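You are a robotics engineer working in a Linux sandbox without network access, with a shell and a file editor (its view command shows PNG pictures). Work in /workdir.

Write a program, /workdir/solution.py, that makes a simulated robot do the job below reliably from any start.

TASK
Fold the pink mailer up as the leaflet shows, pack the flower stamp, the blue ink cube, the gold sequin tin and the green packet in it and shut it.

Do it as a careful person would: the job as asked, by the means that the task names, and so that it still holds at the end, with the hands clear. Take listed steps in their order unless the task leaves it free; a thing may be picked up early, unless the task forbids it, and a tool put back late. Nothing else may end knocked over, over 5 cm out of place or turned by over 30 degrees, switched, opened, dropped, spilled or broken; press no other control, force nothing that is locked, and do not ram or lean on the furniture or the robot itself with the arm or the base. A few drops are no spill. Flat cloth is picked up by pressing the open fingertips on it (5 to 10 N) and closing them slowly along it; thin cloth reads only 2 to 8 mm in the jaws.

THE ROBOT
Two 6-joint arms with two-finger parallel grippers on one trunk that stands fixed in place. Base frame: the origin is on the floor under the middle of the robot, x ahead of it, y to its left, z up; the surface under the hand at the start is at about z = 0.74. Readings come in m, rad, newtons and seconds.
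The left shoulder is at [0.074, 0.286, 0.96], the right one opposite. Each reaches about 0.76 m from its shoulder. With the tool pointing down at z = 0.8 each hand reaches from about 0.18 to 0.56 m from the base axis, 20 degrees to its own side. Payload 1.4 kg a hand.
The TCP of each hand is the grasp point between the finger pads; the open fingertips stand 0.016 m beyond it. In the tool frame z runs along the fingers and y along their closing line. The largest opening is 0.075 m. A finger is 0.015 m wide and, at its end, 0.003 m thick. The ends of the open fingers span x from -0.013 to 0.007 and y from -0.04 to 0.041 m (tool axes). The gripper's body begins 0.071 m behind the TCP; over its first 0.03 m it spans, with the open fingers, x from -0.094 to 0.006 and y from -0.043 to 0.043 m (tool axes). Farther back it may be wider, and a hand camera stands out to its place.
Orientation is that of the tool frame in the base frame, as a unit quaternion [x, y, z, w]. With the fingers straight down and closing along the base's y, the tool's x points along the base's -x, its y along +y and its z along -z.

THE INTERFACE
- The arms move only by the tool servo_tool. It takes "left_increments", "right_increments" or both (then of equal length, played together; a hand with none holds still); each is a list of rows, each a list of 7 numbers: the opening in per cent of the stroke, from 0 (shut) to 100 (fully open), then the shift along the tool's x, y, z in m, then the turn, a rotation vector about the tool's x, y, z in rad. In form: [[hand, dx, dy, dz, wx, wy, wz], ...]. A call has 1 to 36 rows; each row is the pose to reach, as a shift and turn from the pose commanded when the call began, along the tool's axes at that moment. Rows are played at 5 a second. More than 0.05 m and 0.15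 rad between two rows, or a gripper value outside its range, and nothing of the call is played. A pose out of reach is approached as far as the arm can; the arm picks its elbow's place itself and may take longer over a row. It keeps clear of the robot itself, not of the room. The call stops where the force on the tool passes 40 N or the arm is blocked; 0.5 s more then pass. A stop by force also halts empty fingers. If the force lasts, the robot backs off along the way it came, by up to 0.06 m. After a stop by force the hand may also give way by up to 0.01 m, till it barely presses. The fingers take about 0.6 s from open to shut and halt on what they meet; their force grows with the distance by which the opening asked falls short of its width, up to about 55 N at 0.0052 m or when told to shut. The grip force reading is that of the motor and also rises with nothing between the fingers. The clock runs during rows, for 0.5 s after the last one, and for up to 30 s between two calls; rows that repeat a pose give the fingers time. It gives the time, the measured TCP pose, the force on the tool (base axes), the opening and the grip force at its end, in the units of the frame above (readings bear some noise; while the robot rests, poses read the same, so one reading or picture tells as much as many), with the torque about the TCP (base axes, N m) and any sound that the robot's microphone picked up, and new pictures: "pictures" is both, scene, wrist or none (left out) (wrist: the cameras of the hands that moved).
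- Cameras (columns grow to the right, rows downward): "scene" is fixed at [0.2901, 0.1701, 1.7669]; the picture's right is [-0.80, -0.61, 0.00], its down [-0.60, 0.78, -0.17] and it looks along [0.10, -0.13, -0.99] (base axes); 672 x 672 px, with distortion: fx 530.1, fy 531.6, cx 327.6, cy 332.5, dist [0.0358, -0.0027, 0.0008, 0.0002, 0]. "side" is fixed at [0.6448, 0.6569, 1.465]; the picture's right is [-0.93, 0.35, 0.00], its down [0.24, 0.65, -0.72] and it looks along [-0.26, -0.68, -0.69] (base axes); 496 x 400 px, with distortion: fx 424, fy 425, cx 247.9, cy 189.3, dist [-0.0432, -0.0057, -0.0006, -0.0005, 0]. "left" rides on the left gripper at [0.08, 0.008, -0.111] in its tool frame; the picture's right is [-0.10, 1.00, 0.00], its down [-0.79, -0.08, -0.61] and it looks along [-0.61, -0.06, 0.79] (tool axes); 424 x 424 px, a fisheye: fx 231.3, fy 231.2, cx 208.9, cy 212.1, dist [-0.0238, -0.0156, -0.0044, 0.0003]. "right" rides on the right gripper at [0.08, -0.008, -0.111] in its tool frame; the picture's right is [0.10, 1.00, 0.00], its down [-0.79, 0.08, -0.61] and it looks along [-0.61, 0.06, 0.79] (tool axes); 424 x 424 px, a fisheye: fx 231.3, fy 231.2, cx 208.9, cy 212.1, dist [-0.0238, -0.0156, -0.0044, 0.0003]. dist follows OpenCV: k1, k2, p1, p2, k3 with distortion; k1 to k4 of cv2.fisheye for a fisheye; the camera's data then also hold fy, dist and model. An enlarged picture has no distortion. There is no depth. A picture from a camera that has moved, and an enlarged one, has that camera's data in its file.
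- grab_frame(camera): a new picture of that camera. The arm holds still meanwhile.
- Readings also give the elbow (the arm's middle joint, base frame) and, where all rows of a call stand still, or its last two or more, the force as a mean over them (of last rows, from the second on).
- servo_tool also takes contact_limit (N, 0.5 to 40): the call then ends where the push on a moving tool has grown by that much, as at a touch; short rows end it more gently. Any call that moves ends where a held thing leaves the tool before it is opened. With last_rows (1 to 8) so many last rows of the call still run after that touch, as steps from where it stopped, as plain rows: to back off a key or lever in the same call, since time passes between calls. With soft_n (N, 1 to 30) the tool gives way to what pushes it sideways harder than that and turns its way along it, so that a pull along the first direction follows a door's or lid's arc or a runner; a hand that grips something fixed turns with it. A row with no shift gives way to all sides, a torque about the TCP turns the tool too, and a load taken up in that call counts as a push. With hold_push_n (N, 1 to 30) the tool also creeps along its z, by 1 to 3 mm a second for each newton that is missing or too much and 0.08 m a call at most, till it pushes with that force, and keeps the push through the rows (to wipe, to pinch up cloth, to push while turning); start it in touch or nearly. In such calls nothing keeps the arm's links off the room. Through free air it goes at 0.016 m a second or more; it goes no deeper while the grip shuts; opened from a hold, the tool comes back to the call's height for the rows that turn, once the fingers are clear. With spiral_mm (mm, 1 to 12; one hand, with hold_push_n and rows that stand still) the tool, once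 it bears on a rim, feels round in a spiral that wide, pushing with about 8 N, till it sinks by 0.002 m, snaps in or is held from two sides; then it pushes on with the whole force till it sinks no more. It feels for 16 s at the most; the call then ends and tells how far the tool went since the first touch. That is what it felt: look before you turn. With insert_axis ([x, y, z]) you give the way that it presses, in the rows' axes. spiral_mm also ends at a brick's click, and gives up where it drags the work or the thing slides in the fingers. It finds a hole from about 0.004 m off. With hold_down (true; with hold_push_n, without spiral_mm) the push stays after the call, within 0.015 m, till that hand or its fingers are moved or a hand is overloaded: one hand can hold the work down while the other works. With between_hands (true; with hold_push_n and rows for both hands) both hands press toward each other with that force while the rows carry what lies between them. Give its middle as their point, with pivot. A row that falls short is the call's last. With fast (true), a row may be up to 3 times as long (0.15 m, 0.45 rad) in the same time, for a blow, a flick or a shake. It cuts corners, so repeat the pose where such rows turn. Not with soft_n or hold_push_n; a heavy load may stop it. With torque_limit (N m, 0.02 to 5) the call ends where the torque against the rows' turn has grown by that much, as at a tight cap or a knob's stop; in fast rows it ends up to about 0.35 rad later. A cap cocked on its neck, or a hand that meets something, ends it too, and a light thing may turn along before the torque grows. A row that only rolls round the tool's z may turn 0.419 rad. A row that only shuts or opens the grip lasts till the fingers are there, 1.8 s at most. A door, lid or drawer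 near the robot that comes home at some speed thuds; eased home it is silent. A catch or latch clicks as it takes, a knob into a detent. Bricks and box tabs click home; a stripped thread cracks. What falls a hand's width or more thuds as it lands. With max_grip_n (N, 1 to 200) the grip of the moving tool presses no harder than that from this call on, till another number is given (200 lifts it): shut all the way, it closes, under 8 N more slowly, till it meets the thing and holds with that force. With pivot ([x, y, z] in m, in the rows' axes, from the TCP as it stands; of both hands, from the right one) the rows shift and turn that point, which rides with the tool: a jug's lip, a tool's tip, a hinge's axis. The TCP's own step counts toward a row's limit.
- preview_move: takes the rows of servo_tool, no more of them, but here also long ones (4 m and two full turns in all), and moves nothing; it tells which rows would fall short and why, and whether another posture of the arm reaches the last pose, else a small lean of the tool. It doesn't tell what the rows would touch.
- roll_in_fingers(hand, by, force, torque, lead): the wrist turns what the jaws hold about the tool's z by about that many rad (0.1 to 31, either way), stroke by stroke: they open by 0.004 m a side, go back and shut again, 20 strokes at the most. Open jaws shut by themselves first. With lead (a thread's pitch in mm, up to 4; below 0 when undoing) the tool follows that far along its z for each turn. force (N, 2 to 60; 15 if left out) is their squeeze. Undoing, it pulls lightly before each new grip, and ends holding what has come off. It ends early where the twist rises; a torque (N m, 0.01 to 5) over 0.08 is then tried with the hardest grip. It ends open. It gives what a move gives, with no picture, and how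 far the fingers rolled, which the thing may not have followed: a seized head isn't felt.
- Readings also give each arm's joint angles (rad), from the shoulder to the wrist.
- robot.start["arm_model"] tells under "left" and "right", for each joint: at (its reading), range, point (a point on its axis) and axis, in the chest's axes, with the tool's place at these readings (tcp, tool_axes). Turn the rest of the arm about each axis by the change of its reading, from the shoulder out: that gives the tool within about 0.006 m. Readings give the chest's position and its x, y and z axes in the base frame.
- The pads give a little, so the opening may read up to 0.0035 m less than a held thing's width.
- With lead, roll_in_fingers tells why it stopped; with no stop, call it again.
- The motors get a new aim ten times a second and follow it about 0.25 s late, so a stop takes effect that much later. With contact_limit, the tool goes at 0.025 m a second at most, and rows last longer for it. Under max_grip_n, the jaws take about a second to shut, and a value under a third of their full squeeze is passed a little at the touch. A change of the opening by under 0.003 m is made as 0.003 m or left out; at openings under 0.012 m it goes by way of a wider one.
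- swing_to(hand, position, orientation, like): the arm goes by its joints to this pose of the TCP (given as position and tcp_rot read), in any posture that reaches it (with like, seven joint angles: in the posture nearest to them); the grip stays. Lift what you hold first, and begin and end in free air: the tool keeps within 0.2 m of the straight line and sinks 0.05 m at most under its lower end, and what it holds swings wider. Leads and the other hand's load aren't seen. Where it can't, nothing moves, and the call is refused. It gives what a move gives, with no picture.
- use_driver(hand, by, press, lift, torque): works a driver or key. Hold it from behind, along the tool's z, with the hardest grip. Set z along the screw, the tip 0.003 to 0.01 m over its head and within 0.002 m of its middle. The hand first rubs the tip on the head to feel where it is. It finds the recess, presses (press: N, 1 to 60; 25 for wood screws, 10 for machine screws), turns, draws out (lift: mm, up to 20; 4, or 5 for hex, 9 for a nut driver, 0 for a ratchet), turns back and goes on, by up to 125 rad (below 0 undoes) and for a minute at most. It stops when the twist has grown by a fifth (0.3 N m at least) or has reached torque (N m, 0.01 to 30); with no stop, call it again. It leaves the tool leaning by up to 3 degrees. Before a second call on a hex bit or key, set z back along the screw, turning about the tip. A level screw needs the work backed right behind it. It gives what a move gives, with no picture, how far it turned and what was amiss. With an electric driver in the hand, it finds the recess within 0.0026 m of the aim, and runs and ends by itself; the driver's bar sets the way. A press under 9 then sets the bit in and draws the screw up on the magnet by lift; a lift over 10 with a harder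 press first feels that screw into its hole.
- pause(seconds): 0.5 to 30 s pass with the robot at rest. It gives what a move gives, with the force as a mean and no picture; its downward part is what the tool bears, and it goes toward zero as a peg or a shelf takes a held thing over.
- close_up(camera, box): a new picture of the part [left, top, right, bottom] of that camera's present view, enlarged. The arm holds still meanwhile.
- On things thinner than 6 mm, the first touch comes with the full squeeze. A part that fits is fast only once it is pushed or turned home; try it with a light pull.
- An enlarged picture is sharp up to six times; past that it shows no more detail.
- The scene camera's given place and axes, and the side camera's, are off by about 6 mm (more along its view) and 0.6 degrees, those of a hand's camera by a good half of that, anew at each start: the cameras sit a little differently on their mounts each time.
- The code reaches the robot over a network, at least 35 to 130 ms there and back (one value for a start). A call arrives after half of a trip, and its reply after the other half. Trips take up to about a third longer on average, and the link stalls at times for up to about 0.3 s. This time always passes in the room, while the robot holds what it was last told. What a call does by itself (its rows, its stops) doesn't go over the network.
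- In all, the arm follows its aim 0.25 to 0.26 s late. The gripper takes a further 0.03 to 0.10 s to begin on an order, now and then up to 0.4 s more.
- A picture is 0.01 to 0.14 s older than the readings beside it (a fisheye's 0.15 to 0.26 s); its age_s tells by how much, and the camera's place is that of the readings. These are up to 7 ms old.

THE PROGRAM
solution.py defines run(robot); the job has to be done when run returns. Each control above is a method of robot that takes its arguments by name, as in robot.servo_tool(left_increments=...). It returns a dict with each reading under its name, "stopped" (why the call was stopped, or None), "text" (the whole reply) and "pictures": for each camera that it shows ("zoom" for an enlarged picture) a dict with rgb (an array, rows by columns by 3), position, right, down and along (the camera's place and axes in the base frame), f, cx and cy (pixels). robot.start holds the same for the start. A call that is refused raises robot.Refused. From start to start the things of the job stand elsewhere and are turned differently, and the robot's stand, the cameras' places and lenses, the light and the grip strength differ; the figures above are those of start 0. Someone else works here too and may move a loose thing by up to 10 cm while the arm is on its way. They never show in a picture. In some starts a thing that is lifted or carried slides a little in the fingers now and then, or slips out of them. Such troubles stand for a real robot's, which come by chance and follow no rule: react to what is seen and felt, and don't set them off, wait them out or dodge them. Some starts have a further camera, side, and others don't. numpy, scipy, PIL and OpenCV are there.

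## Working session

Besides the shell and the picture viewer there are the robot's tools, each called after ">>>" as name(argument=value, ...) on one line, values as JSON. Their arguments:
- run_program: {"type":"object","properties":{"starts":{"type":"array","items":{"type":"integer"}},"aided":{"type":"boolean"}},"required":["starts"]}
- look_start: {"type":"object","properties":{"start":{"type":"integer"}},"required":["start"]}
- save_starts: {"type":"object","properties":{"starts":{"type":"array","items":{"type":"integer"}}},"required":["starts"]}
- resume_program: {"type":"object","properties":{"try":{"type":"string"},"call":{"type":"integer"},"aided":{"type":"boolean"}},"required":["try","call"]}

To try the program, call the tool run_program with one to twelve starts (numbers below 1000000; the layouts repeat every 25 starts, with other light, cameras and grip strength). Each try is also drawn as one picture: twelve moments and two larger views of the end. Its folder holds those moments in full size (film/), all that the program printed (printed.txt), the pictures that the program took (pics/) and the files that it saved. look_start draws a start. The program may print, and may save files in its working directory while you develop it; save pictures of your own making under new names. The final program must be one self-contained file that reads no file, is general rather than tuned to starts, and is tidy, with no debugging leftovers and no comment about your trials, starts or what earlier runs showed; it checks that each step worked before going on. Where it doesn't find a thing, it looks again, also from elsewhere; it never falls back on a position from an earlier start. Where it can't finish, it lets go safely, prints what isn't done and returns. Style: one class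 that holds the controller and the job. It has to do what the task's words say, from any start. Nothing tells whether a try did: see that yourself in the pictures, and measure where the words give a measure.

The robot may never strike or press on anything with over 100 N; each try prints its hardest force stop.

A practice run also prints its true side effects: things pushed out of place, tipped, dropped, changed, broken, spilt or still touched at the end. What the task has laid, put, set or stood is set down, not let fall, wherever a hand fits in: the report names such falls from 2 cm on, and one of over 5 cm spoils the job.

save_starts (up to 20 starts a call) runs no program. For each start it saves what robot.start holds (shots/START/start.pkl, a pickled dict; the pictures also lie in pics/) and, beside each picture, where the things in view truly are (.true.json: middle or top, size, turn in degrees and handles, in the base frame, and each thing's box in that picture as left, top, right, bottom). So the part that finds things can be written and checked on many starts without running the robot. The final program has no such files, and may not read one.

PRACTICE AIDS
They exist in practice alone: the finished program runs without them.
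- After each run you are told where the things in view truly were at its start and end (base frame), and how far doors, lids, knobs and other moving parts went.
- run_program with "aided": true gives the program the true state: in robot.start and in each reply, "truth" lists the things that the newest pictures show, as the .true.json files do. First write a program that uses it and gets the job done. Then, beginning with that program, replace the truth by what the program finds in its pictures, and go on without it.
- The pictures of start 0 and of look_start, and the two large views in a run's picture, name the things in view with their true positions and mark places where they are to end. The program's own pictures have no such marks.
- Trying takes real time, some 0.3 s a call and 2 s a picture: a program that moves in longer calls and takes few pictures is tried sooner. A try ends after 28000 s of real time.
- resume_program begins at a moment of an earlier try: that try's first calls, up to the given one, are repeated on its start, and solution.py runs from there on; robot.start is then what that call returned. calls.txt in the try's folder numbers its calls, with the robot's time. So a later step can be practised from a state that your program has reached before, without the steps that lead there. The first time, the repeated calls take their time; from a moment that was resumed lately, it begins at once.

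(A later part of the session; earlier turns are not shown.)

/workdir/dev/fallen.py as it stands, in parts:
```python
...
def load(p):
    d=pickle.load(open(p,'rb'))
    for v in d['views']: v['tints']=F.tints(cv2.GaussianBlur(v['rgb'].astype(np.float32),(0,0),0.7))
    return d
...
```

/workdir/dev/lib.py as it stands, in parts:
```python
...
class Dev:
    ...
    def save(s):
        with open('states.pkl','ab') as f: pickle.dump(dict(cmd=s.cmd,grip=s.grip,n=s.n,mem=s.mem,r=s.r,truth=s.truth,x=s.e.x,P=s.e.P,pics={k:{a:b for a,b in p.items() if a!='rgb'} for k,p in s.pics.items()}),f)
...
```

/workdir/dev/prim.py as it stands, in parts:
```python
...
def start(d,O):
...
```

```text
truly, parts that move: pink mailer right front ear turns from 90 (shut) to 0 (open) degrees: -0 at the start, -67.3 to 152.8 on the way, 89.5 at the end; pink mailer front wall turns from 90 (shut) to 0 (open) degrees: 0 at the start, 0 to 157.6 on the way, 89.7 at the end; pink mailer right outer wall turns from 90 (shut) to 0 (open) degrees: 0 at the start, -16.2 to 90.4 on the way, 89.6 at the end; pink mailer right wall top turns from 90 (shut) to 0 (open) degrees: 0 at the start, -0.3 to 98.8 on the way, 90.2 at the end; pink mailer right inner wall turns from 90 (shut) to 0 (open) degrees: 0 at the start, 0 to 103.7 on the way, 89.1 at the end; pink mailer right back ear turns from 90 (shut) to 0 (open) degrees: 0 at the start, -69.9 to 146.1 on the way, 89.5 at the end; pink mailer left front ear turns from 90 (shut) to 0 (open) degrees: -0 at the start, -67.3 to 157.4 on the way, 89.5 at the end; pink mailer back wall turns from 90 (shut) to 0 (open) degrees: -0 at the start, -0.1 to 92.2 on the way, 91.1 at the end
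Trouble with packing the flower stamp: the right hand does not hold the good.
Trouble with the right wing: the right wing is not in.
The mailer is folded, packed and shut.

start 9023: the program ran to its end; ended at 884 s after 581 calls; force stops 0; side effects: none; picture: runs/147_start9023/film.png
truly, at the start (base frame, m): pink mailer middle [0.345, 0.214, 0.741], turned -87.0 degrees; flower stamp middle [0.494, -0.229, 0.757], turned 104.0 degrees; pink mailer inside top [0.349, 0.214, 0.743], turned -87.0 degrees; blue ink cube middle [0.422, -0.239, 0.757], turned 90.0 degrees; gold sequin tin middle [0.348, -0.249, 0.757], turned 98.0 degrees; green packet middle [0.276, -0.259, 0.757], turned 102.0 degrees; pink mailer right outer wall middle [0.352, 0.084, 0.741], turned to 0.0 degrees (shut 90.0, open 0.0); pink mailer right wall top middle [0.354, 0.049, 0.741], turned to 0.0 degrees (shut 90.0, open 0.0); swap goods board middle [0.385, -0.244, 0.744], turned 98.0 degrees; pink mailer right front ear middle [0.26, 0.086, 0.741], turned to -0.0 degrees (shut 90.0, open 0.0); pink mailer right inner wall middle [0.356, 0.015, 0.741], turned to 0.0 degrees (shut 90.0, open 0.0); pink mailer right back ear middle [0.443, 0.096, 0.741], turned to 0.0 degrees (shut 90.0, open 0.0); pink mailer front wall middle [0.253, 0.209, 0.741], turned to 0.0 degrees (shut 90.0, open 0.0); pink mailer back wall middle [0.438, 0.219, 0.741], turned to -0.0 degrees (shut 90.0, open 0.0); pink mailer right lid wing middle [0.536, 0.113, 0.741], turned to 0.0 degrees (shut 90.0, open 0.0); pink mailer lid middle [0.529, 0.224, 0.741], turned to -0.0 degrees (shut 90.0, open 0.0)
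truly, at the end (base frame, m): pink mailer middle [0.415, 0.063, 0.741], turned -83.0 degrees; flower stamp middle [0.448, 0.103, 0.751], turned 97.0 degrees; pink mailer inside top [0.419, 0.063, 0.743], turned -83.0 degrees; blue ink cube middle [0.457, 0.034, 0.751], turned 97.0 degrees; gold sequin tin middle [0.386, 0.094, 0.751], turned 111.0 degrees; green packet middle [0.399, 0.025, 0.751], turned 98.0 degrees; pink mailer right wall top middle [0.427, -0.032, 0.805], turned to 88.8 degrees (shut 90.0, open 0.0); pink mailer left wall top middle [0.402, 0.157, 0.804], turned to 91.6 degrees (shut 90.0, open 0.0); pink mailer right outer wall middle [0.428, -0.035, 0.773], turned to 89.6 degrees (shut 90.0, open 0.0); pink mailer right front ear middle [0.393, -0.036, 0.772], turned to 89.5 degrees (shut 90.0, open 0.0); pink mailer left outer wall middle [0.402, 0.16, 0.773], turned to 89.6 degrees (shut 90.0, open 0.0); pink mailer right lid wing middle [0.427, -0.024, 0.779], turned to 89.1 degrees (shut 90.0, open 0.0); pink mailer right inner wall middle [0.427, -0.028, 0.774], turned to 90.5 degrees (shut 90.0, open 0.0); pink mailer left lid wing middle [0.404, 0.149, 0.779], turned to 90.3 degrees (shut 90.0, open 0.0); pink mailer left inner wall middle [0.403, 0.153, 0.773], turned to 87.8 degrees (shut 90.0, open 0.0); pink mailer left front ear middle [0.369, 0.153, 0.772], turned to 89.5 degrees (shut 90.0, open 0.0)
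truly, parts that move: pink mailer right outer wall turns from 90 (shut) to 0 (open) degrees: 0 at the start, -13 to 90.4 on the way, 89.6 at the end; pink mailer right wall top turns from 90 (shut) to 0 (open) degrees: 0 at the start, -0.3 to 99.2 on the way, 88.8 at the end; pink mailer right front ear turns from 90 (shut) to 0 (open) degrees: -0 at the start, -64.9 to 153.6 on the way, 89.5 at the end; pink mailer right inner wall turns from 90 (shut) to 0 (open) degrees: 0 at the start, 0 to 110.6 on the way, 90.5 at the end; pink mailer right back ear turns from 90 (shut) to 0 (open) degrees: 0 at the start, -70.2 to 149 on the way, 89.6 at the end; pink mailer front wall turns from 90 (shut) to 0 (open) degrees: 0 at the start, 0 to 156.9 on the way, 89.7 at the end; pink mailer back wall turns from 90 (shut) to 0 (open) degrees: -0 at the start, -0.1 to 92.2 on the way, 89.3 at the end; pink mailer right lid wing turns from 90 (shut) to 0 (open) degrees: 0 at the start, 0 to 152.8 on the way, 89.1 at the end
Trouble with packing the gold sequin tin: the right hand does not hold the good.
The mailer is folded, packed and shut.
```

View /workdir/runs/147_start9013/film.png

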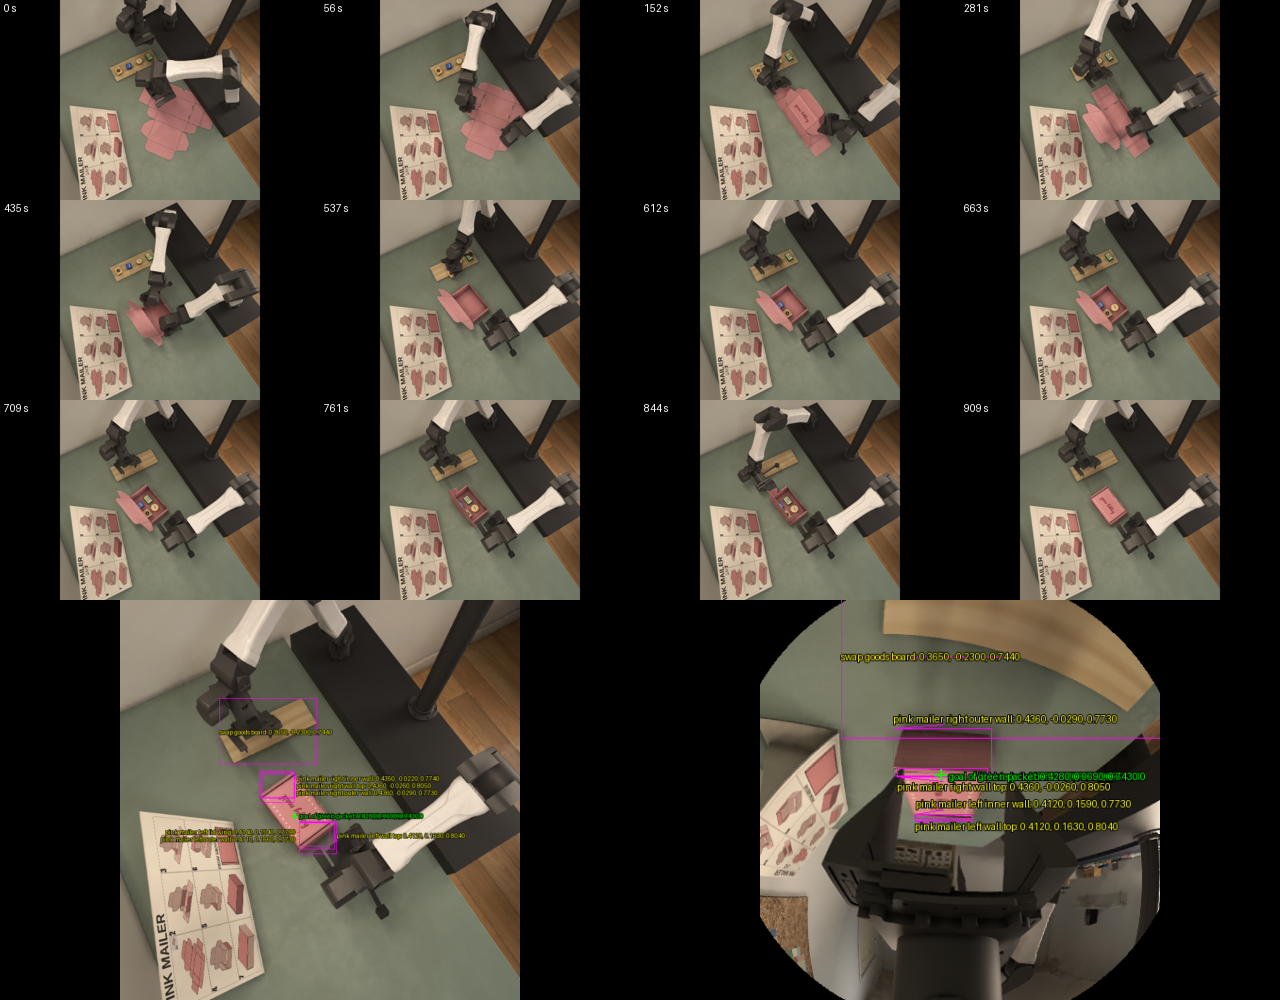

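```bash
cd /workdir && cp -r src src_147 && cp solution.py /tmp/solution_147.py && ls runs/147_start9013 runs/147_start9013/film && ls runs/147_start9013/pics | tail -30
```

```text
runs/147_start9013:
calls.txt
film
film.png
pics
printed.txt
solution.py

runs/147_start9013/film:
00_0s.png
01_56s.png
02_152s.png
03_281s.png
04_435s.png
05_537s.png
06_612s.png
07_663s.png
08_709s.png
09_761s.png
10_844s.png
11_909s.png
538_scene.json
538_scene.png
539_left.json
539_left.png
540_right.json
540_right.png
553_scene.json
553_scene.png
554_left.json
554_left.png
555_right.json
555_right.png
562_scene.json
562_scene.png
563_left.json
563_left.png
564_right.json
564_right.png
572_scene.json
572_scene.png
573_left.json
573_left.png
574_right.json
574_right.png
596_scene.json
596_scene.png
597_left.json
597_left.png
598_right.json
598_right.png
```

```bash
cd /workdir && cat > dev/endview.py <<'E'
import sys,glob,json,re,numpy as np,cv2
from PIL import Image,ImageDraw
run=sys.argv[1]; tiles=[]
for d in sorted(glob.glob(f'runs/{run}_start*')):
    sc=sorted(glob.glob(d+'/pics/*_scene.png'),key=lambda p:int(p.split('/')[-1].split('_')[0]))
    row=[]
    # last scene pictures: end, and the one with most of the inside to be seen
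    def crop(p,half=62):
        j=json.load(open(p[:-4]+'.json')); im=Image.open(p).convert('RGB')
        pos=np.array(j['position']); R=np.array([j['right'],j['down'],j['along']])
        q=R@(np.array([0.425,0.072,0.775])-pos); f=j.get('f',j.get('fx')); u,v=j['cx']+f*q[0]/q[2], j['cy']+f*q[1]/q[2]
        t=im.crop((int(u-half),int(v-half),int(u+half),int(v+half))).resize((310,310),Image.LANCZOS)
        ImageDraw.Draw(t).text((3,3),d[-4:]+' '+p.split('/')[-1],fill='yellow'); return t
    tiles.append((crop(sc[-int(sys.argv[2])]),crop(sc[-1])))
W=Image.new('RGB',(310*6,310*((len(tiles)+2)//3)))
for i,(a,b) in enumerate(tiles):
    W.paste(a,(620*(i%3),310*(i//3))); W.paste(b,(620*(i%3)+310,310*(i//3)))
W.save(f'v/end_{run}.png')
E
python3 dev/endview.py 147 4
```

```text
(no output)
```

View /workdir/v/end_147.png

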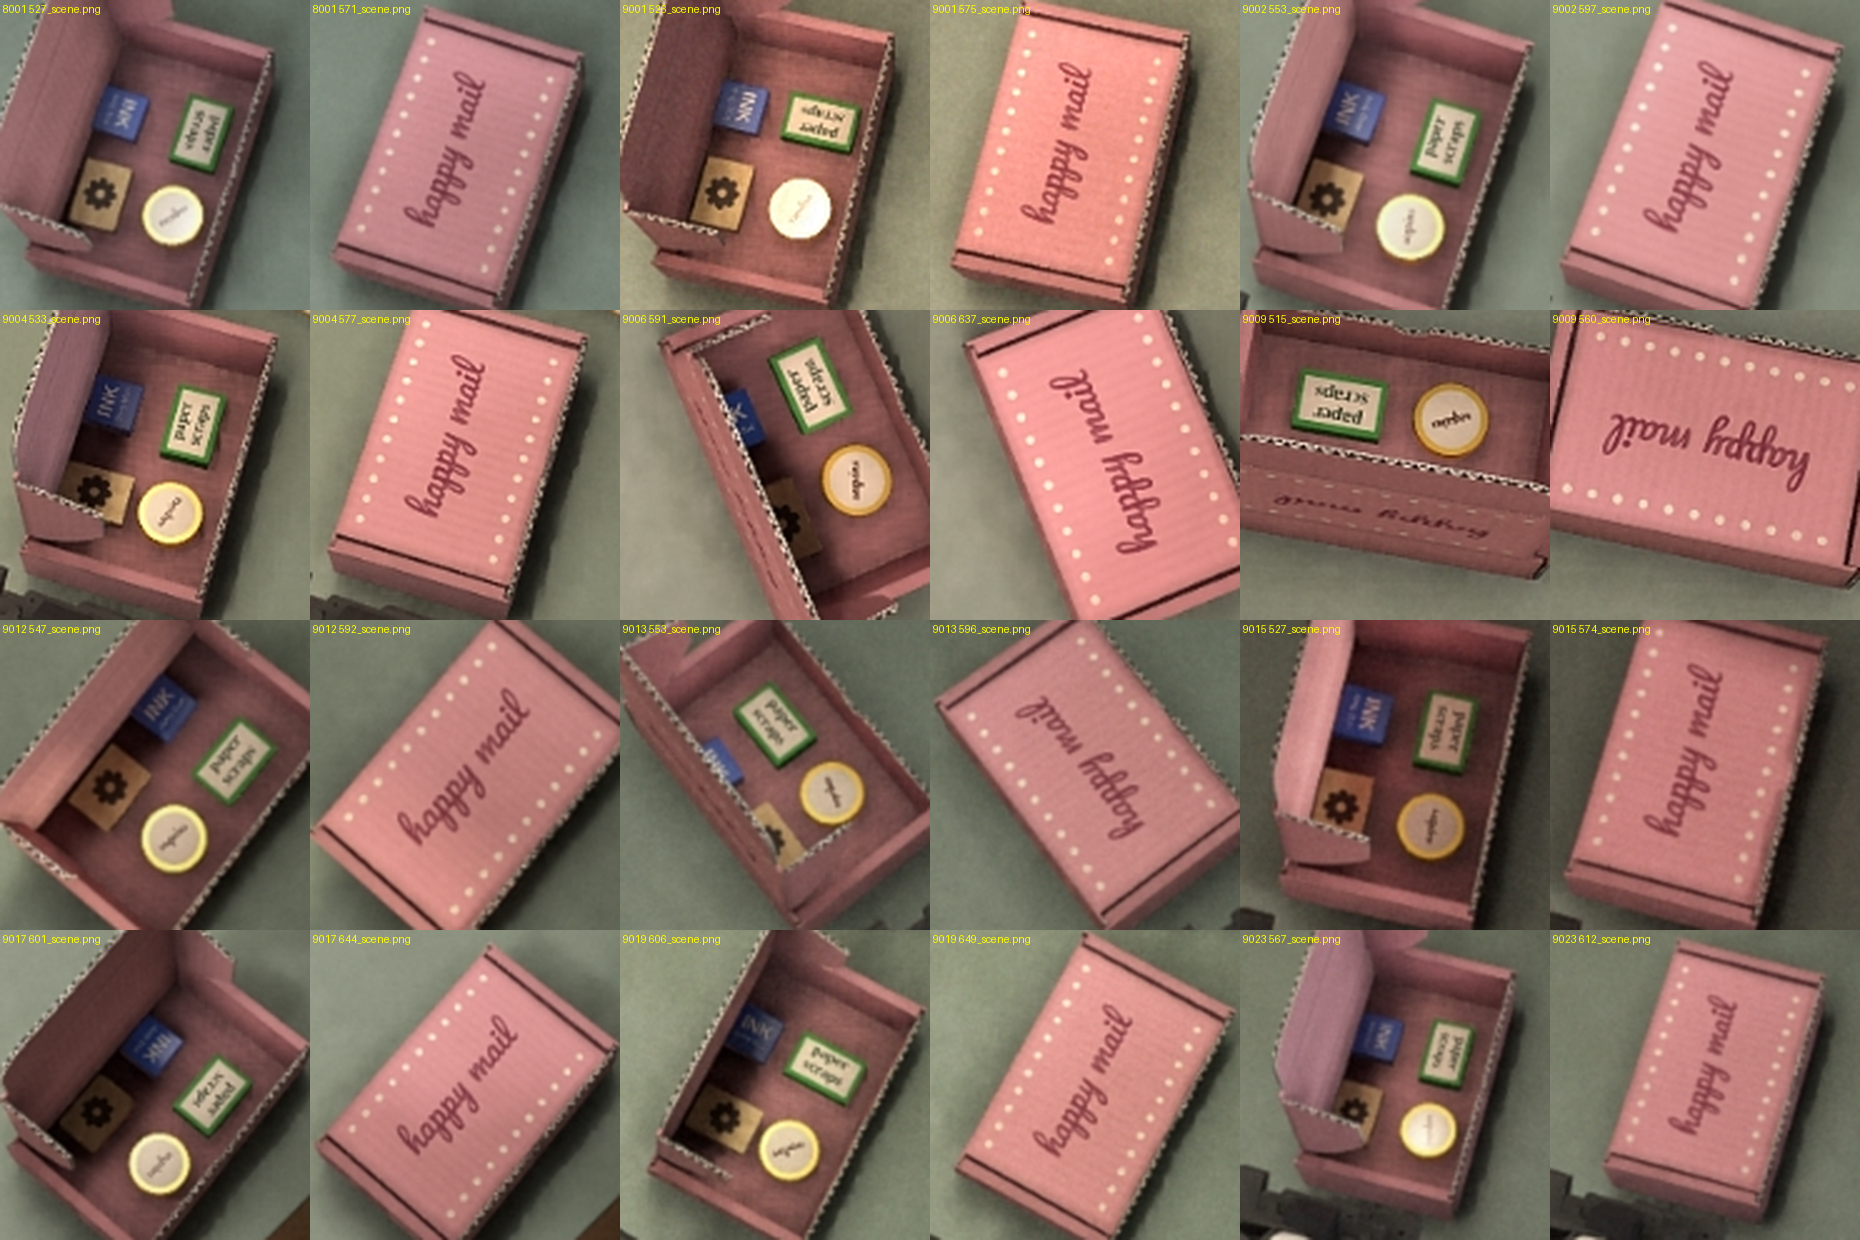

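```bash
cd /workdir && head -5 runs/147_start9002/calls.txt | cut -c1-300; for s in 9002 9006 9017 9019 9023; do echo == $s; cat runs/147_start$s/printed.txt | cut -c1-200; grep -n -i "left the\|leaves\|slip\|thud\|stopp\|slid" runs/147_start$s/calls.txt | cut -c1-260 | head; done; sed -n 1,208p src/b_control.py
```

```text
1 2.0 s servo_tool
2 2.9 s swing_to
3 3.7 s swing_to
4 5.0 s pause
5 5.1 s grab_frame
== 9002
Trouble with packing the green packet: the right hand does not hold the good.
The mailer is folded, packed and shut.
== 9006
Trouble with packing the flower stamp: the right hand does not hold the good.
The mailer is folded, packed and shut.
== 9017
Trouble with packing the green packet: the right hand does not hold the good.
The mailer is folded, packed and shut.
== 9019
Trouble with packing the flower stamp: the right hand does not hold the good.
Trouble with the right wing: the right wing is not in.
The mailer is folded, packed and shut.
== 9023
Trouble with packing the gold sequin tin: the right hand does not hold the good.
The mailer is folded, packed and shut.


class Packer:
    """Drives the two arms, keeps an estimate of them and of the mailer, and does the job."""

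    def __init__(self, robot):
        self.robot = robot
        self.reading = dict(robot.start)
        chest = np.array(robot.start["chest position"])
        self.chains = {hand: arm_chain(robot.start["arm_model"][hand], chest) for hand in HANDS}
        self.state, self.covariance = first_estimate()
        self.joints, self.sent, self.pushes, self.astray = {}, {}, {}, set()
        self.gaps = {hand: FULL_GAP for hand in HANDS}
        self.spots = {hand: TIP for hand in HANDS}
        self.lose_command()
        self.clicks, self.swaying = 0, False
        self.locked = set()
        self.room = None
        self.places = {}
        self.goods = {}
        self.set_in = set()
        self.free_up_to = {}

    # ------------------------------------------------------------ readings

    def call(self, name, **arguments):
        try:
            reply = getattr(self.robot, name)(**arguments)
        except self.robot.Refused as refusal:
            raise RuntimeError(f"{name} was refused: {refusal}") from refusal
        self.reading.update(reply)
        self.clicks += str(reply.get("heard")).count("click")
        self.swaying = name in ("servo_tool", "swing_to")
        return reply

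    def read_joints(self, hand):
        return np.array(self.reading[f"{hand}_joint angles"], float)[MOVING_JOINTS]

    def read_pose(self, hand):
        return (1000 * np.array(self.reading[f"{hand}_position"]),
                Rotation.from_quat(self.reading[f"{hand}_tcp_rot"]).as_matrix())

    def gap(self, hand):
        return 1000 * self.reading[f"{hand}_finger_gap"]

    def borne(self, hand):
        """The upward force on a hand."""
        return self.reading[f"{hand}_contact_force"][2]

    # ----------------------------------------- where the hands truly stand

    def sag(self, hand, torques, state):
        arm = state[ARM_STATE[hand]:]
        return np.r_[0, arm[6:11]] + np.r_[0, arm[11:15] * torques, 0]

    def tool_pose(self, hand, joints, state=None, torques=None):
        """The true pose of a tool whose motors read these joints."""
        state = self.state if state is None else state
        chain, arm = self.chains[hand], state[ARM_STATE[hand]:]
        torques = weight_torques(chain, joints) if torques is None else torques
        tcp, turn = forward(chain, joints + self.sag(hand, torques, state))[:2]
        mount = rotation(arm[3:6])
        return mount @ (tcp - chain.points[0]) + chain.points[0] + arm[:3], mount @ turn

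    def solve(self, hand, place, turn, joints):
        """Motor angles that truly bring the hand's spot to a pose, and what is missed."""
        chain, arm = self.chains[hand], self.state[ARM_STATE[hand]:]
        back = rotation(arm[3:6]).T
        sag = self.sag(hand, weight_torques(chain, joints), self.state)
        place = back @ (place - chain.points[0] - arm[:3]) + chain.points[0]
        joints, short, askew = inverse(chain, place, back @ turn, joints + sag, sag, self.spots[hand])
        return joints - self.sag(hand, weight_torques(chain, joints - sag), self.state), short, askew

    def aim(self, hand):
        tcp, turn = self.tool_pose(hand, self.joints[hand])
        return tcp + turn @ self.spots[hand], turn

    def spot(self, hand):
        tcp, turn = self.tool_pose(hand, self.read_joints(hand))
        return tcp + turn @ self.spots[hand], turn

    def use(self, hand, spot):
        """Names the point of the tool that the next waypoints are for."""
        self.spots[hand] = MIRROR[hand] @ spot

    def local(self, hand, point):
        origin, axes = self.box_pose()
        return (point - origin) @ axes @ MIRROR[hand]

    def in_base(self, hand, waypoint, pose=None):
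        origin, axes = pose or self.box_pose()
        axes = axes @ MIRROR[hand]
        tip, turn, gap, push = waypoint
        return at(None if tip is None else origin + axes @ tip,
                  None if turn is None else axes @ turn @ MIRROR[hand] @ DOWN,
                  gap, None if push is None else axes @ push)

    def reaches(self, hand, place, turn, spare=15.0):
        """Whether a pose in the base frame is within easy reach, with the wrist clear of the trunk."""
        outward = Rz(bearing(place - self.chains[hand].points[0])) @ X
        easy = vec(np.radians(bearing(outward)), 0.7, 1.6, 0.9, 1.57, 0.0)
        _, short, askew = self.solve(hand, place + spare * outward, turn, easy)
        return short < 1 and askew < 0.5 and (place - 190 * turn[:, 2])[0] > 205

    def posture(self, hand, tips, turns):
        """The first of some turns with which the hand reaches all the tips."""
        for turn in turns:
            if all(self.reaches(hand, *self.in_base(hand, at(tip, turn))[:2]) for tip in tips):
                return turn
        raise RuntimeError(f"the {hand} hand does not reach the mailer")

    # -------------------------------------------------------------- moving

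    def lose_command(self):
        """Goes on from the readings where the commanded pose is not known."""
        for hand in HANDS:
            self.joints[hand], self.sent[hand] = self.read_joints(hand), self.read_pose(hand)
            self.pushes[hand] = NONE
            self.astray.add(hand)

    def regain_command(self, hand):
        """Makes the commanded pose known again. The hand must be in free air."""
        if hand in self.astray:
            tcp, turn = forward(self.chains[hand], self.joints[hand])[:2]
            self.call("swing_to", hand=hand, position=(tcp / 1000).tolist(),
                      orientation=Rotation.from_matrix(turn).as_quat().tolist())
            self.sent[hand] = tcp, turn
            self.astray.discard(hand)

    def interpolate(self, ways, step, swing):
        """Cuts the hands' ways into rows; the hands pass their waypoints together."""
        now = {hand: (*self.aim(hand), self.gaps[hand], self.pushes[hand]) for hand in ways}
        rows = {hand: [] for hand in ways}
        for waypoints in itertools.zip_longest(*ways.values(), fillvalue=at()):
            goals = {hand: [old if new is None else new for old, new in zip(now[hand], waypoint)]
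                     for hand, waypoint in zip(ways, waypoints)}
            changes = {hand: (goal[0] - now[hand][0], rotvec(now[hand][1].T @ goal[1]),
                              goal[2] - now[hand][2], goal[3] - now[hand][3]) for hand, goal in goals.items()}
            count = max(1, *(int(np.ceil(np.linalg.norm(part) / most - 1e-6)) for change in changes.values()
                             for part, most in zip(change, (step, np.radians(swing), FULL_GAP, 4.0))))
            for hand, (shift, twist, opening, force) in changes.items():
                tip, turn, gap, push = now[hand]
                rows[hand] += [(tip + t * shift, turn @ rotation(t * twist), gap + t * opening, push + t * force)
                               for t in np.arange(1, count + 1) / count]
            now = goals
        return rows

    def commands(self, hand, rows):
        """The pose to command for each row: the soft joints are led by what its force takes."""
        chain, joints, poses = self.chains[hand], self.joints[hand], []
        for tip, turn, gap, push in rows:
            joints, short, askew = self.solve(hand, tip, turn, joints)
            if short > 4 or askew > 25:
                raise RuntimeError(f"a place is out of the {hand} hand's reach")
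            tcp, tool, points, axes = forward(chain, joints)
            lead = np.cross(axes, tcp + tool @ self.spots[hand] - points) @ push / JOINT_STIFFNESS
            poses.append((*forward(chain, joints + lead)[:2], float(gap)))
        return poses, joints

    def play(self, poses, options):
        """Sends poses to the robot, with rows put in between where two lie far apart."""
        rows, last = {hand: [] for hand in poses}, dict(self.sent)
        for row in zip(*poses.values()):
            changes = {hand: (tcp - last[hand][0], rotvec(last[hand][1].T @ turn), gap)
                       for hand, (tcp, turn, gap) in zip(poses, row)}
            count = 1 + max(int(max(np.linalg.norm(shift) / 49, np.linalg.norm(twist) / 0.148))
                            for shift, twist, _ in changes.values())
            for hand, (shift, twist, gap) in changes.items():
                tcp, turn = last[hand]
                rows[hand] += [(tcp + t * shift, turn @ rotation(t * twist), gap)
                               for t in np.arange(1, count + 1) / count]
                last[hand] = rows[hand][-1][:2]
        for first in range(0, len(next(iter(rows.values()))), 36):
            increments = {}
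            for hand in rows:
                origin, axes = self.sent[hand]
                increments[f"{hand}_increments"] = [
                    np.r_[np.clip(100 * gap / FULL_GAP, 0, 100), (tcp - origin) @ axes / 1000,
                          rotvec(axes.T @ turn)].tolist()
                    for tcp, turn, gap in rows[hand][first:first + 36]]
            reply = self.call("servo_tool", **increments, **options)
            if reply["stopped"] and "left the tool" in reply["stopped"]:
                done = first + int(re.search(r"row (\d+)", reply["stopped"]).group(1)) - 1
                self.astray.update(rows)
                self.sent.update({hand: self.read_pose(hand) for hand in rows})
                return self.play({hand: rows[hand][done:] for hand in rows}, options)
            if reply["stopped"] or "out of reach" in reply["text"]:
                self.lose_command()
                raise RuntimeError(reply["stopped"] or "a pose was out of reach")
            self.sent.update({hand: rows[hand][first:first + 36][-1][:2] for hand in rows})

    def travel(self, ways, step=25.0, swing=6.3, dwell=0, grip=None):
        """Moves hands through waypoints in the base frame."""
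        rows = self.interpolate(ways, step, swing)
        plans = {hand: self.commands(hand, rows[hand]) for hand in rows}
        for hand in rows:
            self.joints[hand], self.gaps[hand], self.pushes[hand] = plans[hand][1], *rows[hand][-1][2:]
        self.play({hand: poses + poses[-1:] * dwell for hand, (poses, _) in plans.items()},
                  {} if grip is None else {"max_grip_n": grip})

    def together(self, ways, **options):
        self.travel({hand: [self.in_base(hand, waypoint) for waypoint in way] for hand, way in ways.items()}, **options)

    def go(self, hand, *way, **options):
        self.together({hand: way}, **options)

    def wait(self, seconds):
        self.call("pause", seconds=seconds)
```

```bash
cd /workdir && for s in 9002 9006 9017 9019 9023; do echo == $s; ls runs/147_start$s/pics | grep png | awk -F_ '$1>355' | tr '\n' ' ' | sed 's/.png//g'; echo; done
```

```text
== 9002
356_right 363_scene 364_left 365_right 377_scene 378_left 379_right 382_scene 385_scene 386_left 387_right 390_scene 394_right 401_scene 402_left 403_right 415_scene 416_left 417_right 420_scene 423_scene 424_left 425_right 428_scene 432_right 439_scene 440_left 441_right 453_scene 454_left 455_right 458_scene 461_scene 462_left 463_right 466_scene 467_right 471_right 478_scene 479_left 480_right 495_scene 496_left 497_right 500_scene 501_left 502_right 505_scene 508_scene 509_left 510_right 513_scene 516_scene 517_left 518_right 538_scene 539_left 540_right 553_scene 554_left 555_right 562_scene 563_left 564_right 572_scene 573_left 574_right 597_scene 598_left 599_right 
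== 9006
361_scene 362_left 363_right 383_scene 384_left 385_right 388_scene 389_left 390_right 393_scene 397_left 404_scene 405_left 406_right 418_scene 419_left 420_right 423_scene 426_scene 427_left 428_right 438_scene 439_left 440_right 443_scene 447_right 454_scene 455_left 456_right 468_scene 469_left 470_right 473_scene 476_scene 477_left 478_right 481_scene 485_right 492_scene 493_left 494_right 506_scene 507_left 508_right 511_scene 514_scene 515_left 516_right 519_scene 523_right 530_scene 531_left 532_right 544_scene 545_left 546_right 549_scene 552_scene 553_left 554_right 576_scene 577_left 578_right 591_scene 592_left 593_right 600_scene 601_left 602_right 610_scene 611_left 612_right 637_scene 638_left 639_right 
== 9017
356_scene 357_left 358_right 370_scene 371_left 372_right 375_scene 378_scene 379_left 380_right 383_scene 384_right 385_left 389_scene 393_right 400_scene 401_left 402_right 414_scene 415_left 416_right 419_scene 420_right 421_left 425_scene 426_right 427_left 431_scene 432_right 433_left 437_scene 438_right 441_scene 442_left 443_right 446_scene 447_right 448_left 452_scene 456_right 463_scene 464_left 465_right 477_scene 478_left 479_right 482_scene 485_scene 486_left 487_right 490_scene 491_right 492_left 496_scene 500_right 515_scene 516_left 517_right 520_scene 521_left 522_right 525_scene 526_right 527_left 531_scene 535_right 542_scene 543_left 544_right 556_scene 557_left 558_right 561_scene 564_scene 565_left 566_right 586_scene 587_left 588_right 601_scene 602_left 603_right 610_scene 611_left 612_right 620_scene 621_left 622_right 644_scene 645_left 646_right 
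== 9019
366_scene 367_left 368_right 371_scene 372_left 373_right 376_scene 380_left 387_scene 388_left 389_right 401_scene 402_left 403_right 406_scene 409_scene 410_left 411_right 414_scene 415_right 416_left 420_scene 424_right 431_scene 432_left 433_right 445_scene 446_left 447_right 450_scene 453_scene 454_left 455_right 458_scene 459_right 460_left 464_scene 468_right 475_scene 476_left 477_right 489_scene 490_left 491_right 494_scene 497_scene 498_left 499_right 502_scene 503_right 504_left 508_scene 512_right 519_scene 520_left 521_right 533_scene 534_left 535_right 538_scene 541_scene 542_left 543_right 564_scene 565_left 566_right 576_scene 577_left 578_right 591_scene 592_left 593_right 606_scene 607_left 608_right 615_scene 616_left 617_right 625_scene 626_left 627_right 649_scene 650_left 651_right 
== 9023
366_scene 367_left 368_right 371_scene 374_scene 375_left 376_right 379_scene 380_right 381_left 385_scene 389_right 396_scene 397_left 398_right 410_scene 411_left 412_right 415_scene 418_scene 419_left 420_right 423_scene 427_right 443_scene 444_left 445_right 448_scene 449_left 450_right 453_scene 454_right 455_left 459_scene 463_right 470_scene 471_left 472_right 484_scene 485_left 486_right 489_scene 492_scene 493_left 494_right 497_scene 501_right 508_scene 509_left 510_right 522_scene 523_left 524_right 527_scene 530_scene 531_left 532_right 552_scene 553_left 554_right 567_scene 568_left 569_right 577_scene 578_left 579_right 587_scene 588_left 589_right 612_scene 613_left 614_right 
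```

```bash
cd /workdir && python3 - <<'E'
import json,numpy as np
from PIL import Image,ImageDraw
rows={9002:[461,478,495,500,508],9006:[383,388,404,418,423],9017:[485,496,515,520,542],9019:[366,371,387,401,406],9023:[418,423,443,448,470]}
W=Image.new('RGB',(330*5,330*5))
for r,(s,ks) in enumerate(rows.items()):
    for c,k in enumerate(ks):
        p=f'runs/147_start{s}/pics/{k}_scene.png'
        j=json.load(open(p[:-4]+'.json')); im=Image.open(p).convert('RGB')
        pos=np.array(j['position']); R=np.array([j['right'],j['down'],j['along']])
        q=R@(np.array([0.43,-0.08 if s not in(9006,9019) else 0.1,0.76])-pos); f=j.get('f',j.get('fx')); u,v=j['cx']+f*q[0]/q[2], j['cy']+f*q[1]/q[2]
        h=190 if s not in (9006,9019) else 260
        t=im.crop((int(u-h),int(v-h),int(u+h),int(v+h))).resize((330,330),Image.LANCZOS)
        ImageDraw.Draw(t).text((3,3),f'{s} {k}',fill='yellow'); W.paste(t,(330*c,330*r))
W.save('v/slips_147.png')
E
```

```text
(no output)
```

View /workdir/v/slips_147.png

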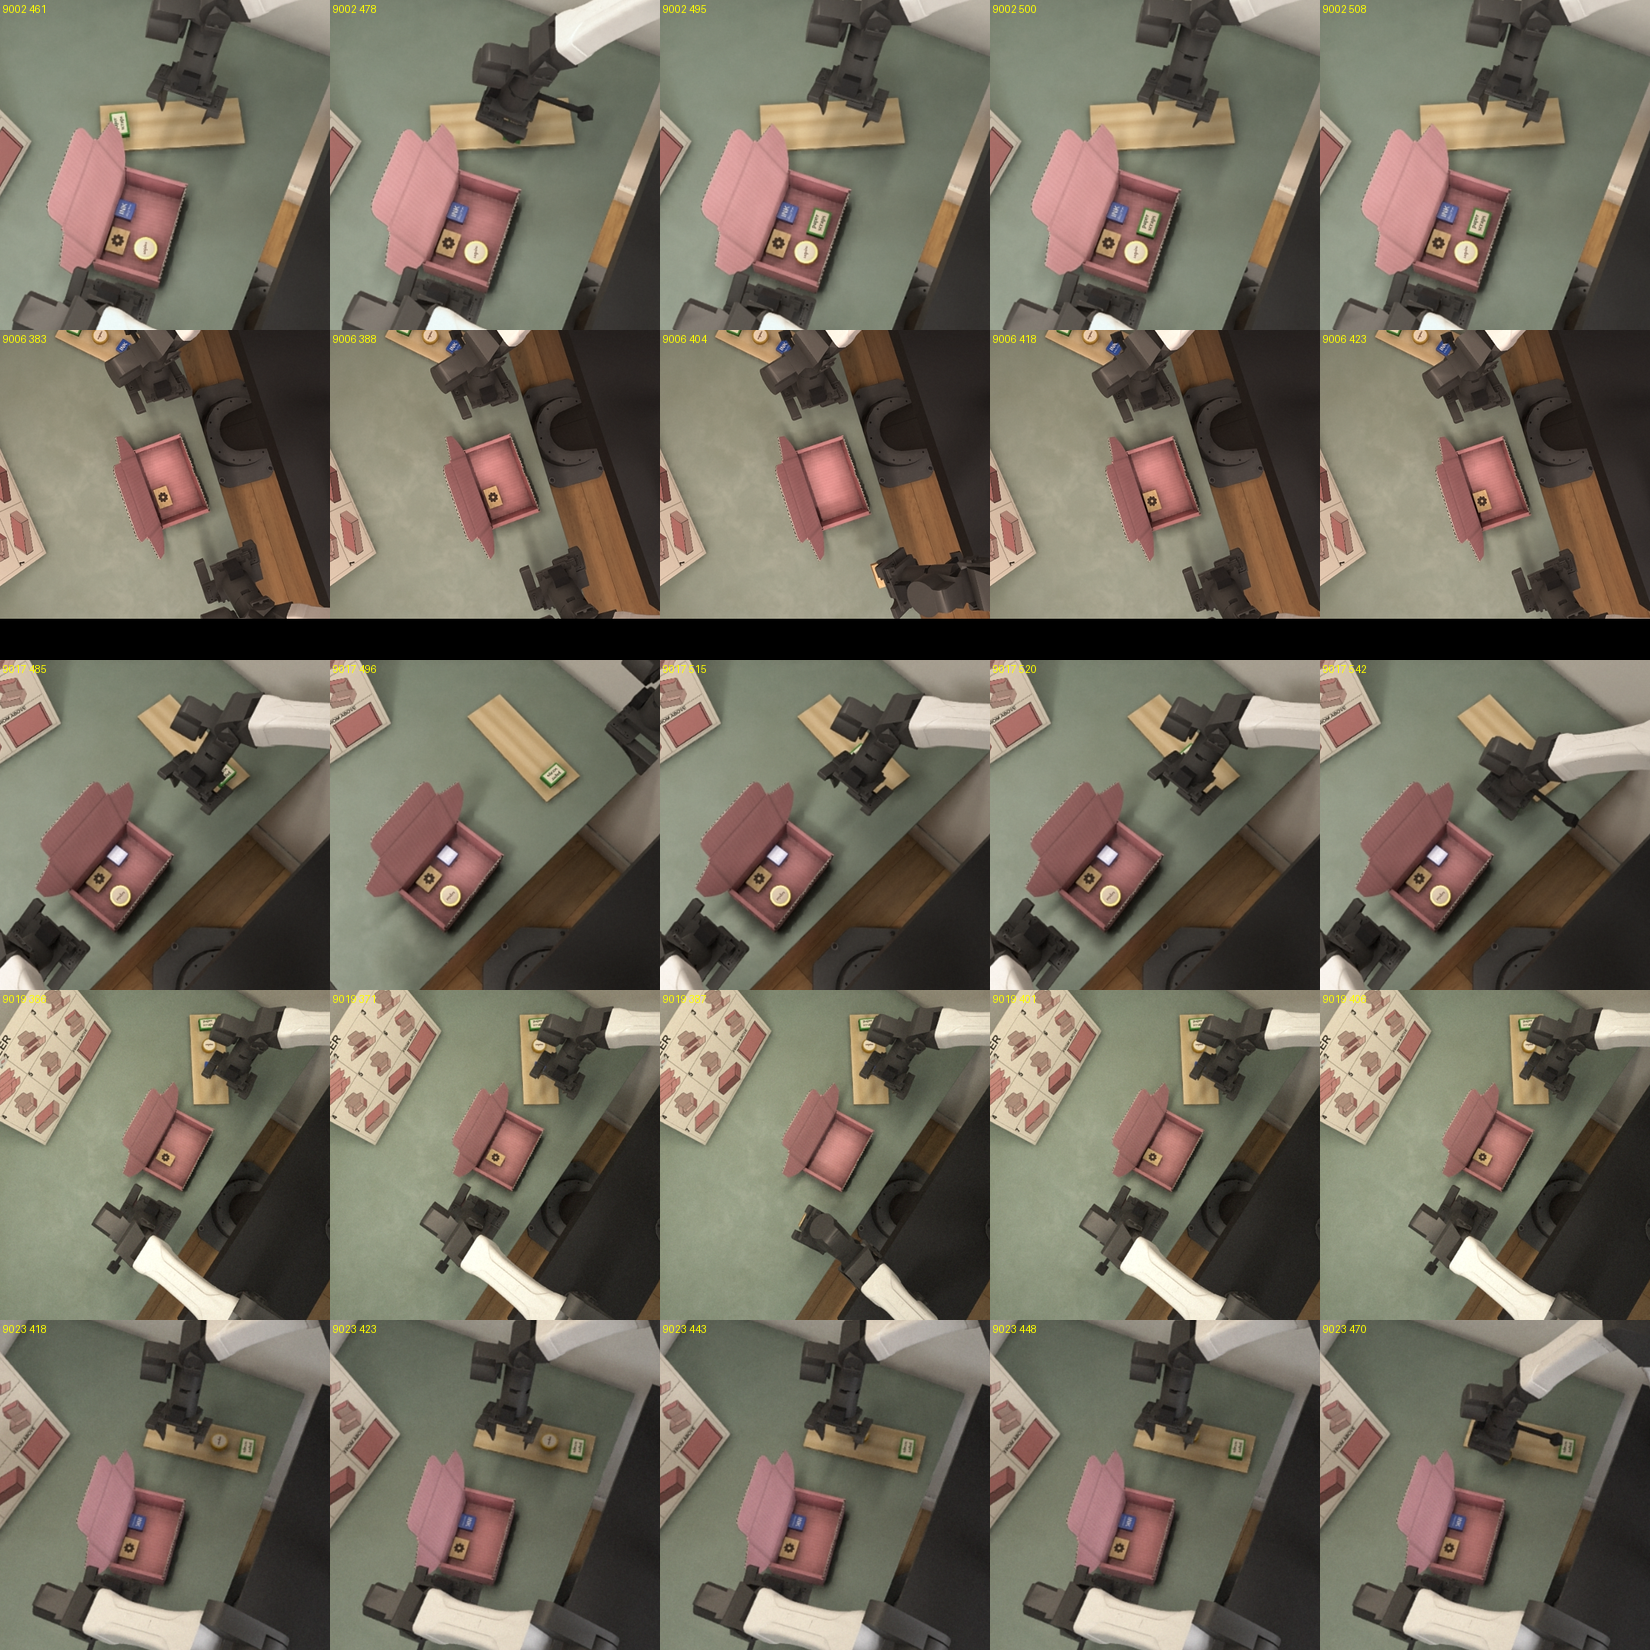

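```bash
cd /workdir && for a in "9002 440 470" "9006 338 366" "9019 322 350" "9017 470 490" "9023 405 425"; do set -- $a; echo == $1; sed -n "$2,$3p" runs/147_start$1/calls.txt | awk '{printf "%s:%s:%s ", $1,$2,substr($4,1,5)}'; echo; done; echo; ls runs/147_start9006/pics | grep png | awk -F_ '$1>335 && $1<390' | tr '\n' ' '; echo;  ls runs/147_start9019/pics | grep png | awk -F_ '$1>320 && $1<372' | tr '\n' ' '; grep -c "does not hold the good" runs/14[345]_start*/printed.txt | grep -v ":0"
```

```text
== 9002
440:649.6:servo 441:650.8:servo 442:653.9:servo 443:654.9:servo 444:657.7:servo 445:659.0:pause 446:659.1:grab_ 447:659.2:grab_ 448:659.2:grab_ 449:663.4:servo 450:664.3:servo 451:665.2:servo 452:668.2:servo 453:669.6:servo 454:670.7:servo 455:671.7:servo 456:672.7:servo 457:674.2:servo 458:675.4:servo 459:676.4:servo 460:679.4:servo 461:680.1:swing 462:681.5:pause 463:681.5:grab_ 464:681.6:grab_ 465:681.6:grab_ 466:683.0:servo 467:684.3:pause 468:684.3:grab_ 469:684.4:grab_ 470:684.5:grab_ 
== 9006
338:557.5:servo 339:558.5:servo 340:560.2:servo 341:564.0:servo 342:565.5:servo 343:566.7:servo 344:567.8:servo 345:568.8:servo 346:570.5:servo 347:571.7:servo 348:572.8:servo 349:575.6:servo 350:576.5:swing 351:577.9:pause 352:578.1:grab_ 353:578.2:grab_ 354:578.4:grab_ 355:579.7:servo 356:581.1:pause 357:581.3:grab_ 358:581.5:grab_ 359:581.6:grab_ 360:583.1:servo 361:584.5:pause 362:584.7:grab_ 363:587.3:servo 364:593.2:servo 365:594.6:pause 366:594.8:grab_ 
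== 9019
322:507.0:servo 323:508.6:servo 324:512.1:servo 325:513.5:servo 326:514.6:servo 327:515.6:servo 328:516.6:servo 329:518.1:servo 330:519.3:servo 331:520.2:servo 332:523.0:servo 333:523.8:swing 334:525.1:pause 335:525.2:grab_ 336:525.2:grab_ 337:525.3:grab_ 338:526.5:servo 339:527.9:pause 340:527.9:grab_ 341:528.0:grab_ 342:528.0:grab_ 343:529.4:servo 344:530.8:pause 345:530.8:grab_ 346:533.4:servo 347:539.0:servo 348:540.4:pause 349:540.4:grab_ 350:543.4:servo 
== 9017
470:720.4:servo 471:726.8:servo 472:728.4:servo 473:730.4:servo 474:731.7:servo 475:732.9:servo 476:733.9:servo 477:734.9:servo 478:736.5:servo 479:737.7:servo 480:738.7:servo 481:741.7:servo 482:743.0:pause 483:743.1:grab_ 484:743.2:grab_ 485:743.3:grab_ 486:744.5:servo 487:745.9:pause 488:746.0:grab_ 489:746.1:grab_ 490:746.1:grab_ 
== 9023
405:620.2:servo 406:621.2:servo 407:622.8:servo 408:623.9:servo 409:625.0:servo 410:627.9:servo 411:629.3:pause 412:629.3:grab_ 413:629.4:grab_ 414:629.5:grab_ 415:630.7:servo 416:632.0:pause 417:632.1:grab_ 418:632.2:grab_ 419:632.2:grab_ 420:633.6:servo 421:635.0:pause 422:635.0:grab_ 423:636.7:grab_ 424:637.9:grab_ 425:639.3:servo 

336_right.png 339_scene.png 340_left.png 341_right.png 344_scene.png 345_right.png 346_left.png 350_scene.png 354_right.png 361_scene.png 362_left.png 363_right.png 383_scene.png 384_left.png 385_right.png 388_scene.png 389_left.png 
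322_scene.png 323_left.png 324_right.png 327_scene.png 328_left.png 329_right.png 332_scene.png 336_right.png 343_scene.png 344_left.png 345_right.png 366_scene.png 367_left.png 368_right.png 371_scene.png runs/143_start7020/printed.txt:1
runs/144_start7007/printed.txt:2
runs/144_start7012/printed.txt:1
runs/145_start8012/printed.txt:1
```

```bash
cd /workdir && for a in "9006 322 344" "9019 306 328" "9017 462 482" "9023 392 411" "9004 440 480"; do set -- $a; echo == $1; awk -v a=$2 -v b=$3 '{d=$2-p; p=$2} NR>=a && NR<=b {printf "%s:%.1f:%s ", $1,d,substr($4,1,5)}' runs/147_start$1/calls.txt; echo; done
cat > solution.py <<'E'
def run(robot):
    print(robot.start.get("stopped"))
    print(robot.start["text"][:1500])
    print([(t.get("name"), t.get("middle")) for t in robot.start.get("truth", []) if "mailer" not in str(t.get("name"))])
    r = robot.pause(seconds=1)
    print(r["text"][:1500])
    robot.grab_frame(camera="scene")
E
```

```text
== 9006
322:5.3:servo 323:1.4:pause 324:0.2:grab_ 325:2.5:servo 326:1.3:servo 327:3.4:servo 328:1.1:servo 329:2.9:servo 330:1.4:pause 331:0.1:grab_ 332:0.2:grab_ 333:0.1:grab_ 334:4.3:servo 335:2.8:servo 336:0.9:servo 337:1.4:servo 338:1.2:servo 339:1.0:servo 340:1.7:servo 341:3.8:servo 342:1.5:servo 343:1.2:servo 344:1.1:servo 
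== 9019
306:0.1:grab_ 307:2.5:servo 308:1.2:servo 309:4.1:servo 310:1.0:servo 311:2.8:servo 312:1.3:pause 313:0.0:grab_ 314:0.1:grab_ 315:0.1:grab_ 316:4.0:servo 317:1.6:servo 318:2.1:servo 319:1.1:servo 320:1.0:servo 321:0.9:servo 322:1.0:servo 323:1.6:servo 324:3.5:servo 325:1.4:servo 326:1.1:servo 327:1.0:servo 328:1.0:servo 
== 9017
462:3.4:servo 463:1.4:pause 464:0.0:grab_ 465:3.9:servo 466:4.2:servo 467:1.4:pause 468:0.1:grab_ 469:2.3:servo 470:1.2:servo 471:6.4:servo 472:1.6:servo 473:2.0:servo 474:1.3:servo 475:1.2:servo 476:1.0:servo 477:1.0:servo 478:1.6:servo 479:1.2:servo 480:1.0:servo 481:3.0:servo 482:1.3:pause 
== 9023
392:1.3:pause 393:0.1:grab_ 394:1.1:servo 395:4.0:servo 396:1.4:pause 397:0.0:grab_ 398:2.3:servo 399:1.2:servo 400:5.8:servo 401:1.6:servo 402:1.9:servo 403:1.4:servo 404:1.2:servo 405:0.9:servo 406:1.0:servo 407:1.6:servo 408:1.1:servo 409:1.1:servo 410:2.9:servo 411:1.4:pause 
== 9004
440:1.4:pause 441:0.1:grab_ 442:0.1:grab_ 443:0.1:grab_ 444:3.7:servo 445:1.6:servo 446:1.4:servo 447:1.0:servo 448:1.0:servo 449:1.0:servo 450:1.8:servo 451:1.6:servo 452:1.2:servo 453:2.8:servo 454:1.4:pause 455:0.0:grab_ 456:0.2:grab_ 457:0.1:grab_ 458:1.5:servo 459:1.4:pause 460:0.1:grab_ 461:1.2:servo 462:1.3:pause 463:0.1:grab_ 464:0.1:grab_ 465:0.1:grab_ 466:4.9:servo 467:1.4:servo 468:1.4:servo 469:1.0:servo 470:0.8:servo 471:3.4:servo 472:3.4:servo 473:2.4:servo 474:2.0:servo 475:4.4:servo 476:3.6:servo 477:5.6:pause 478:2.2:servo 479:0.8:servo 480:1.6:servo 
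```

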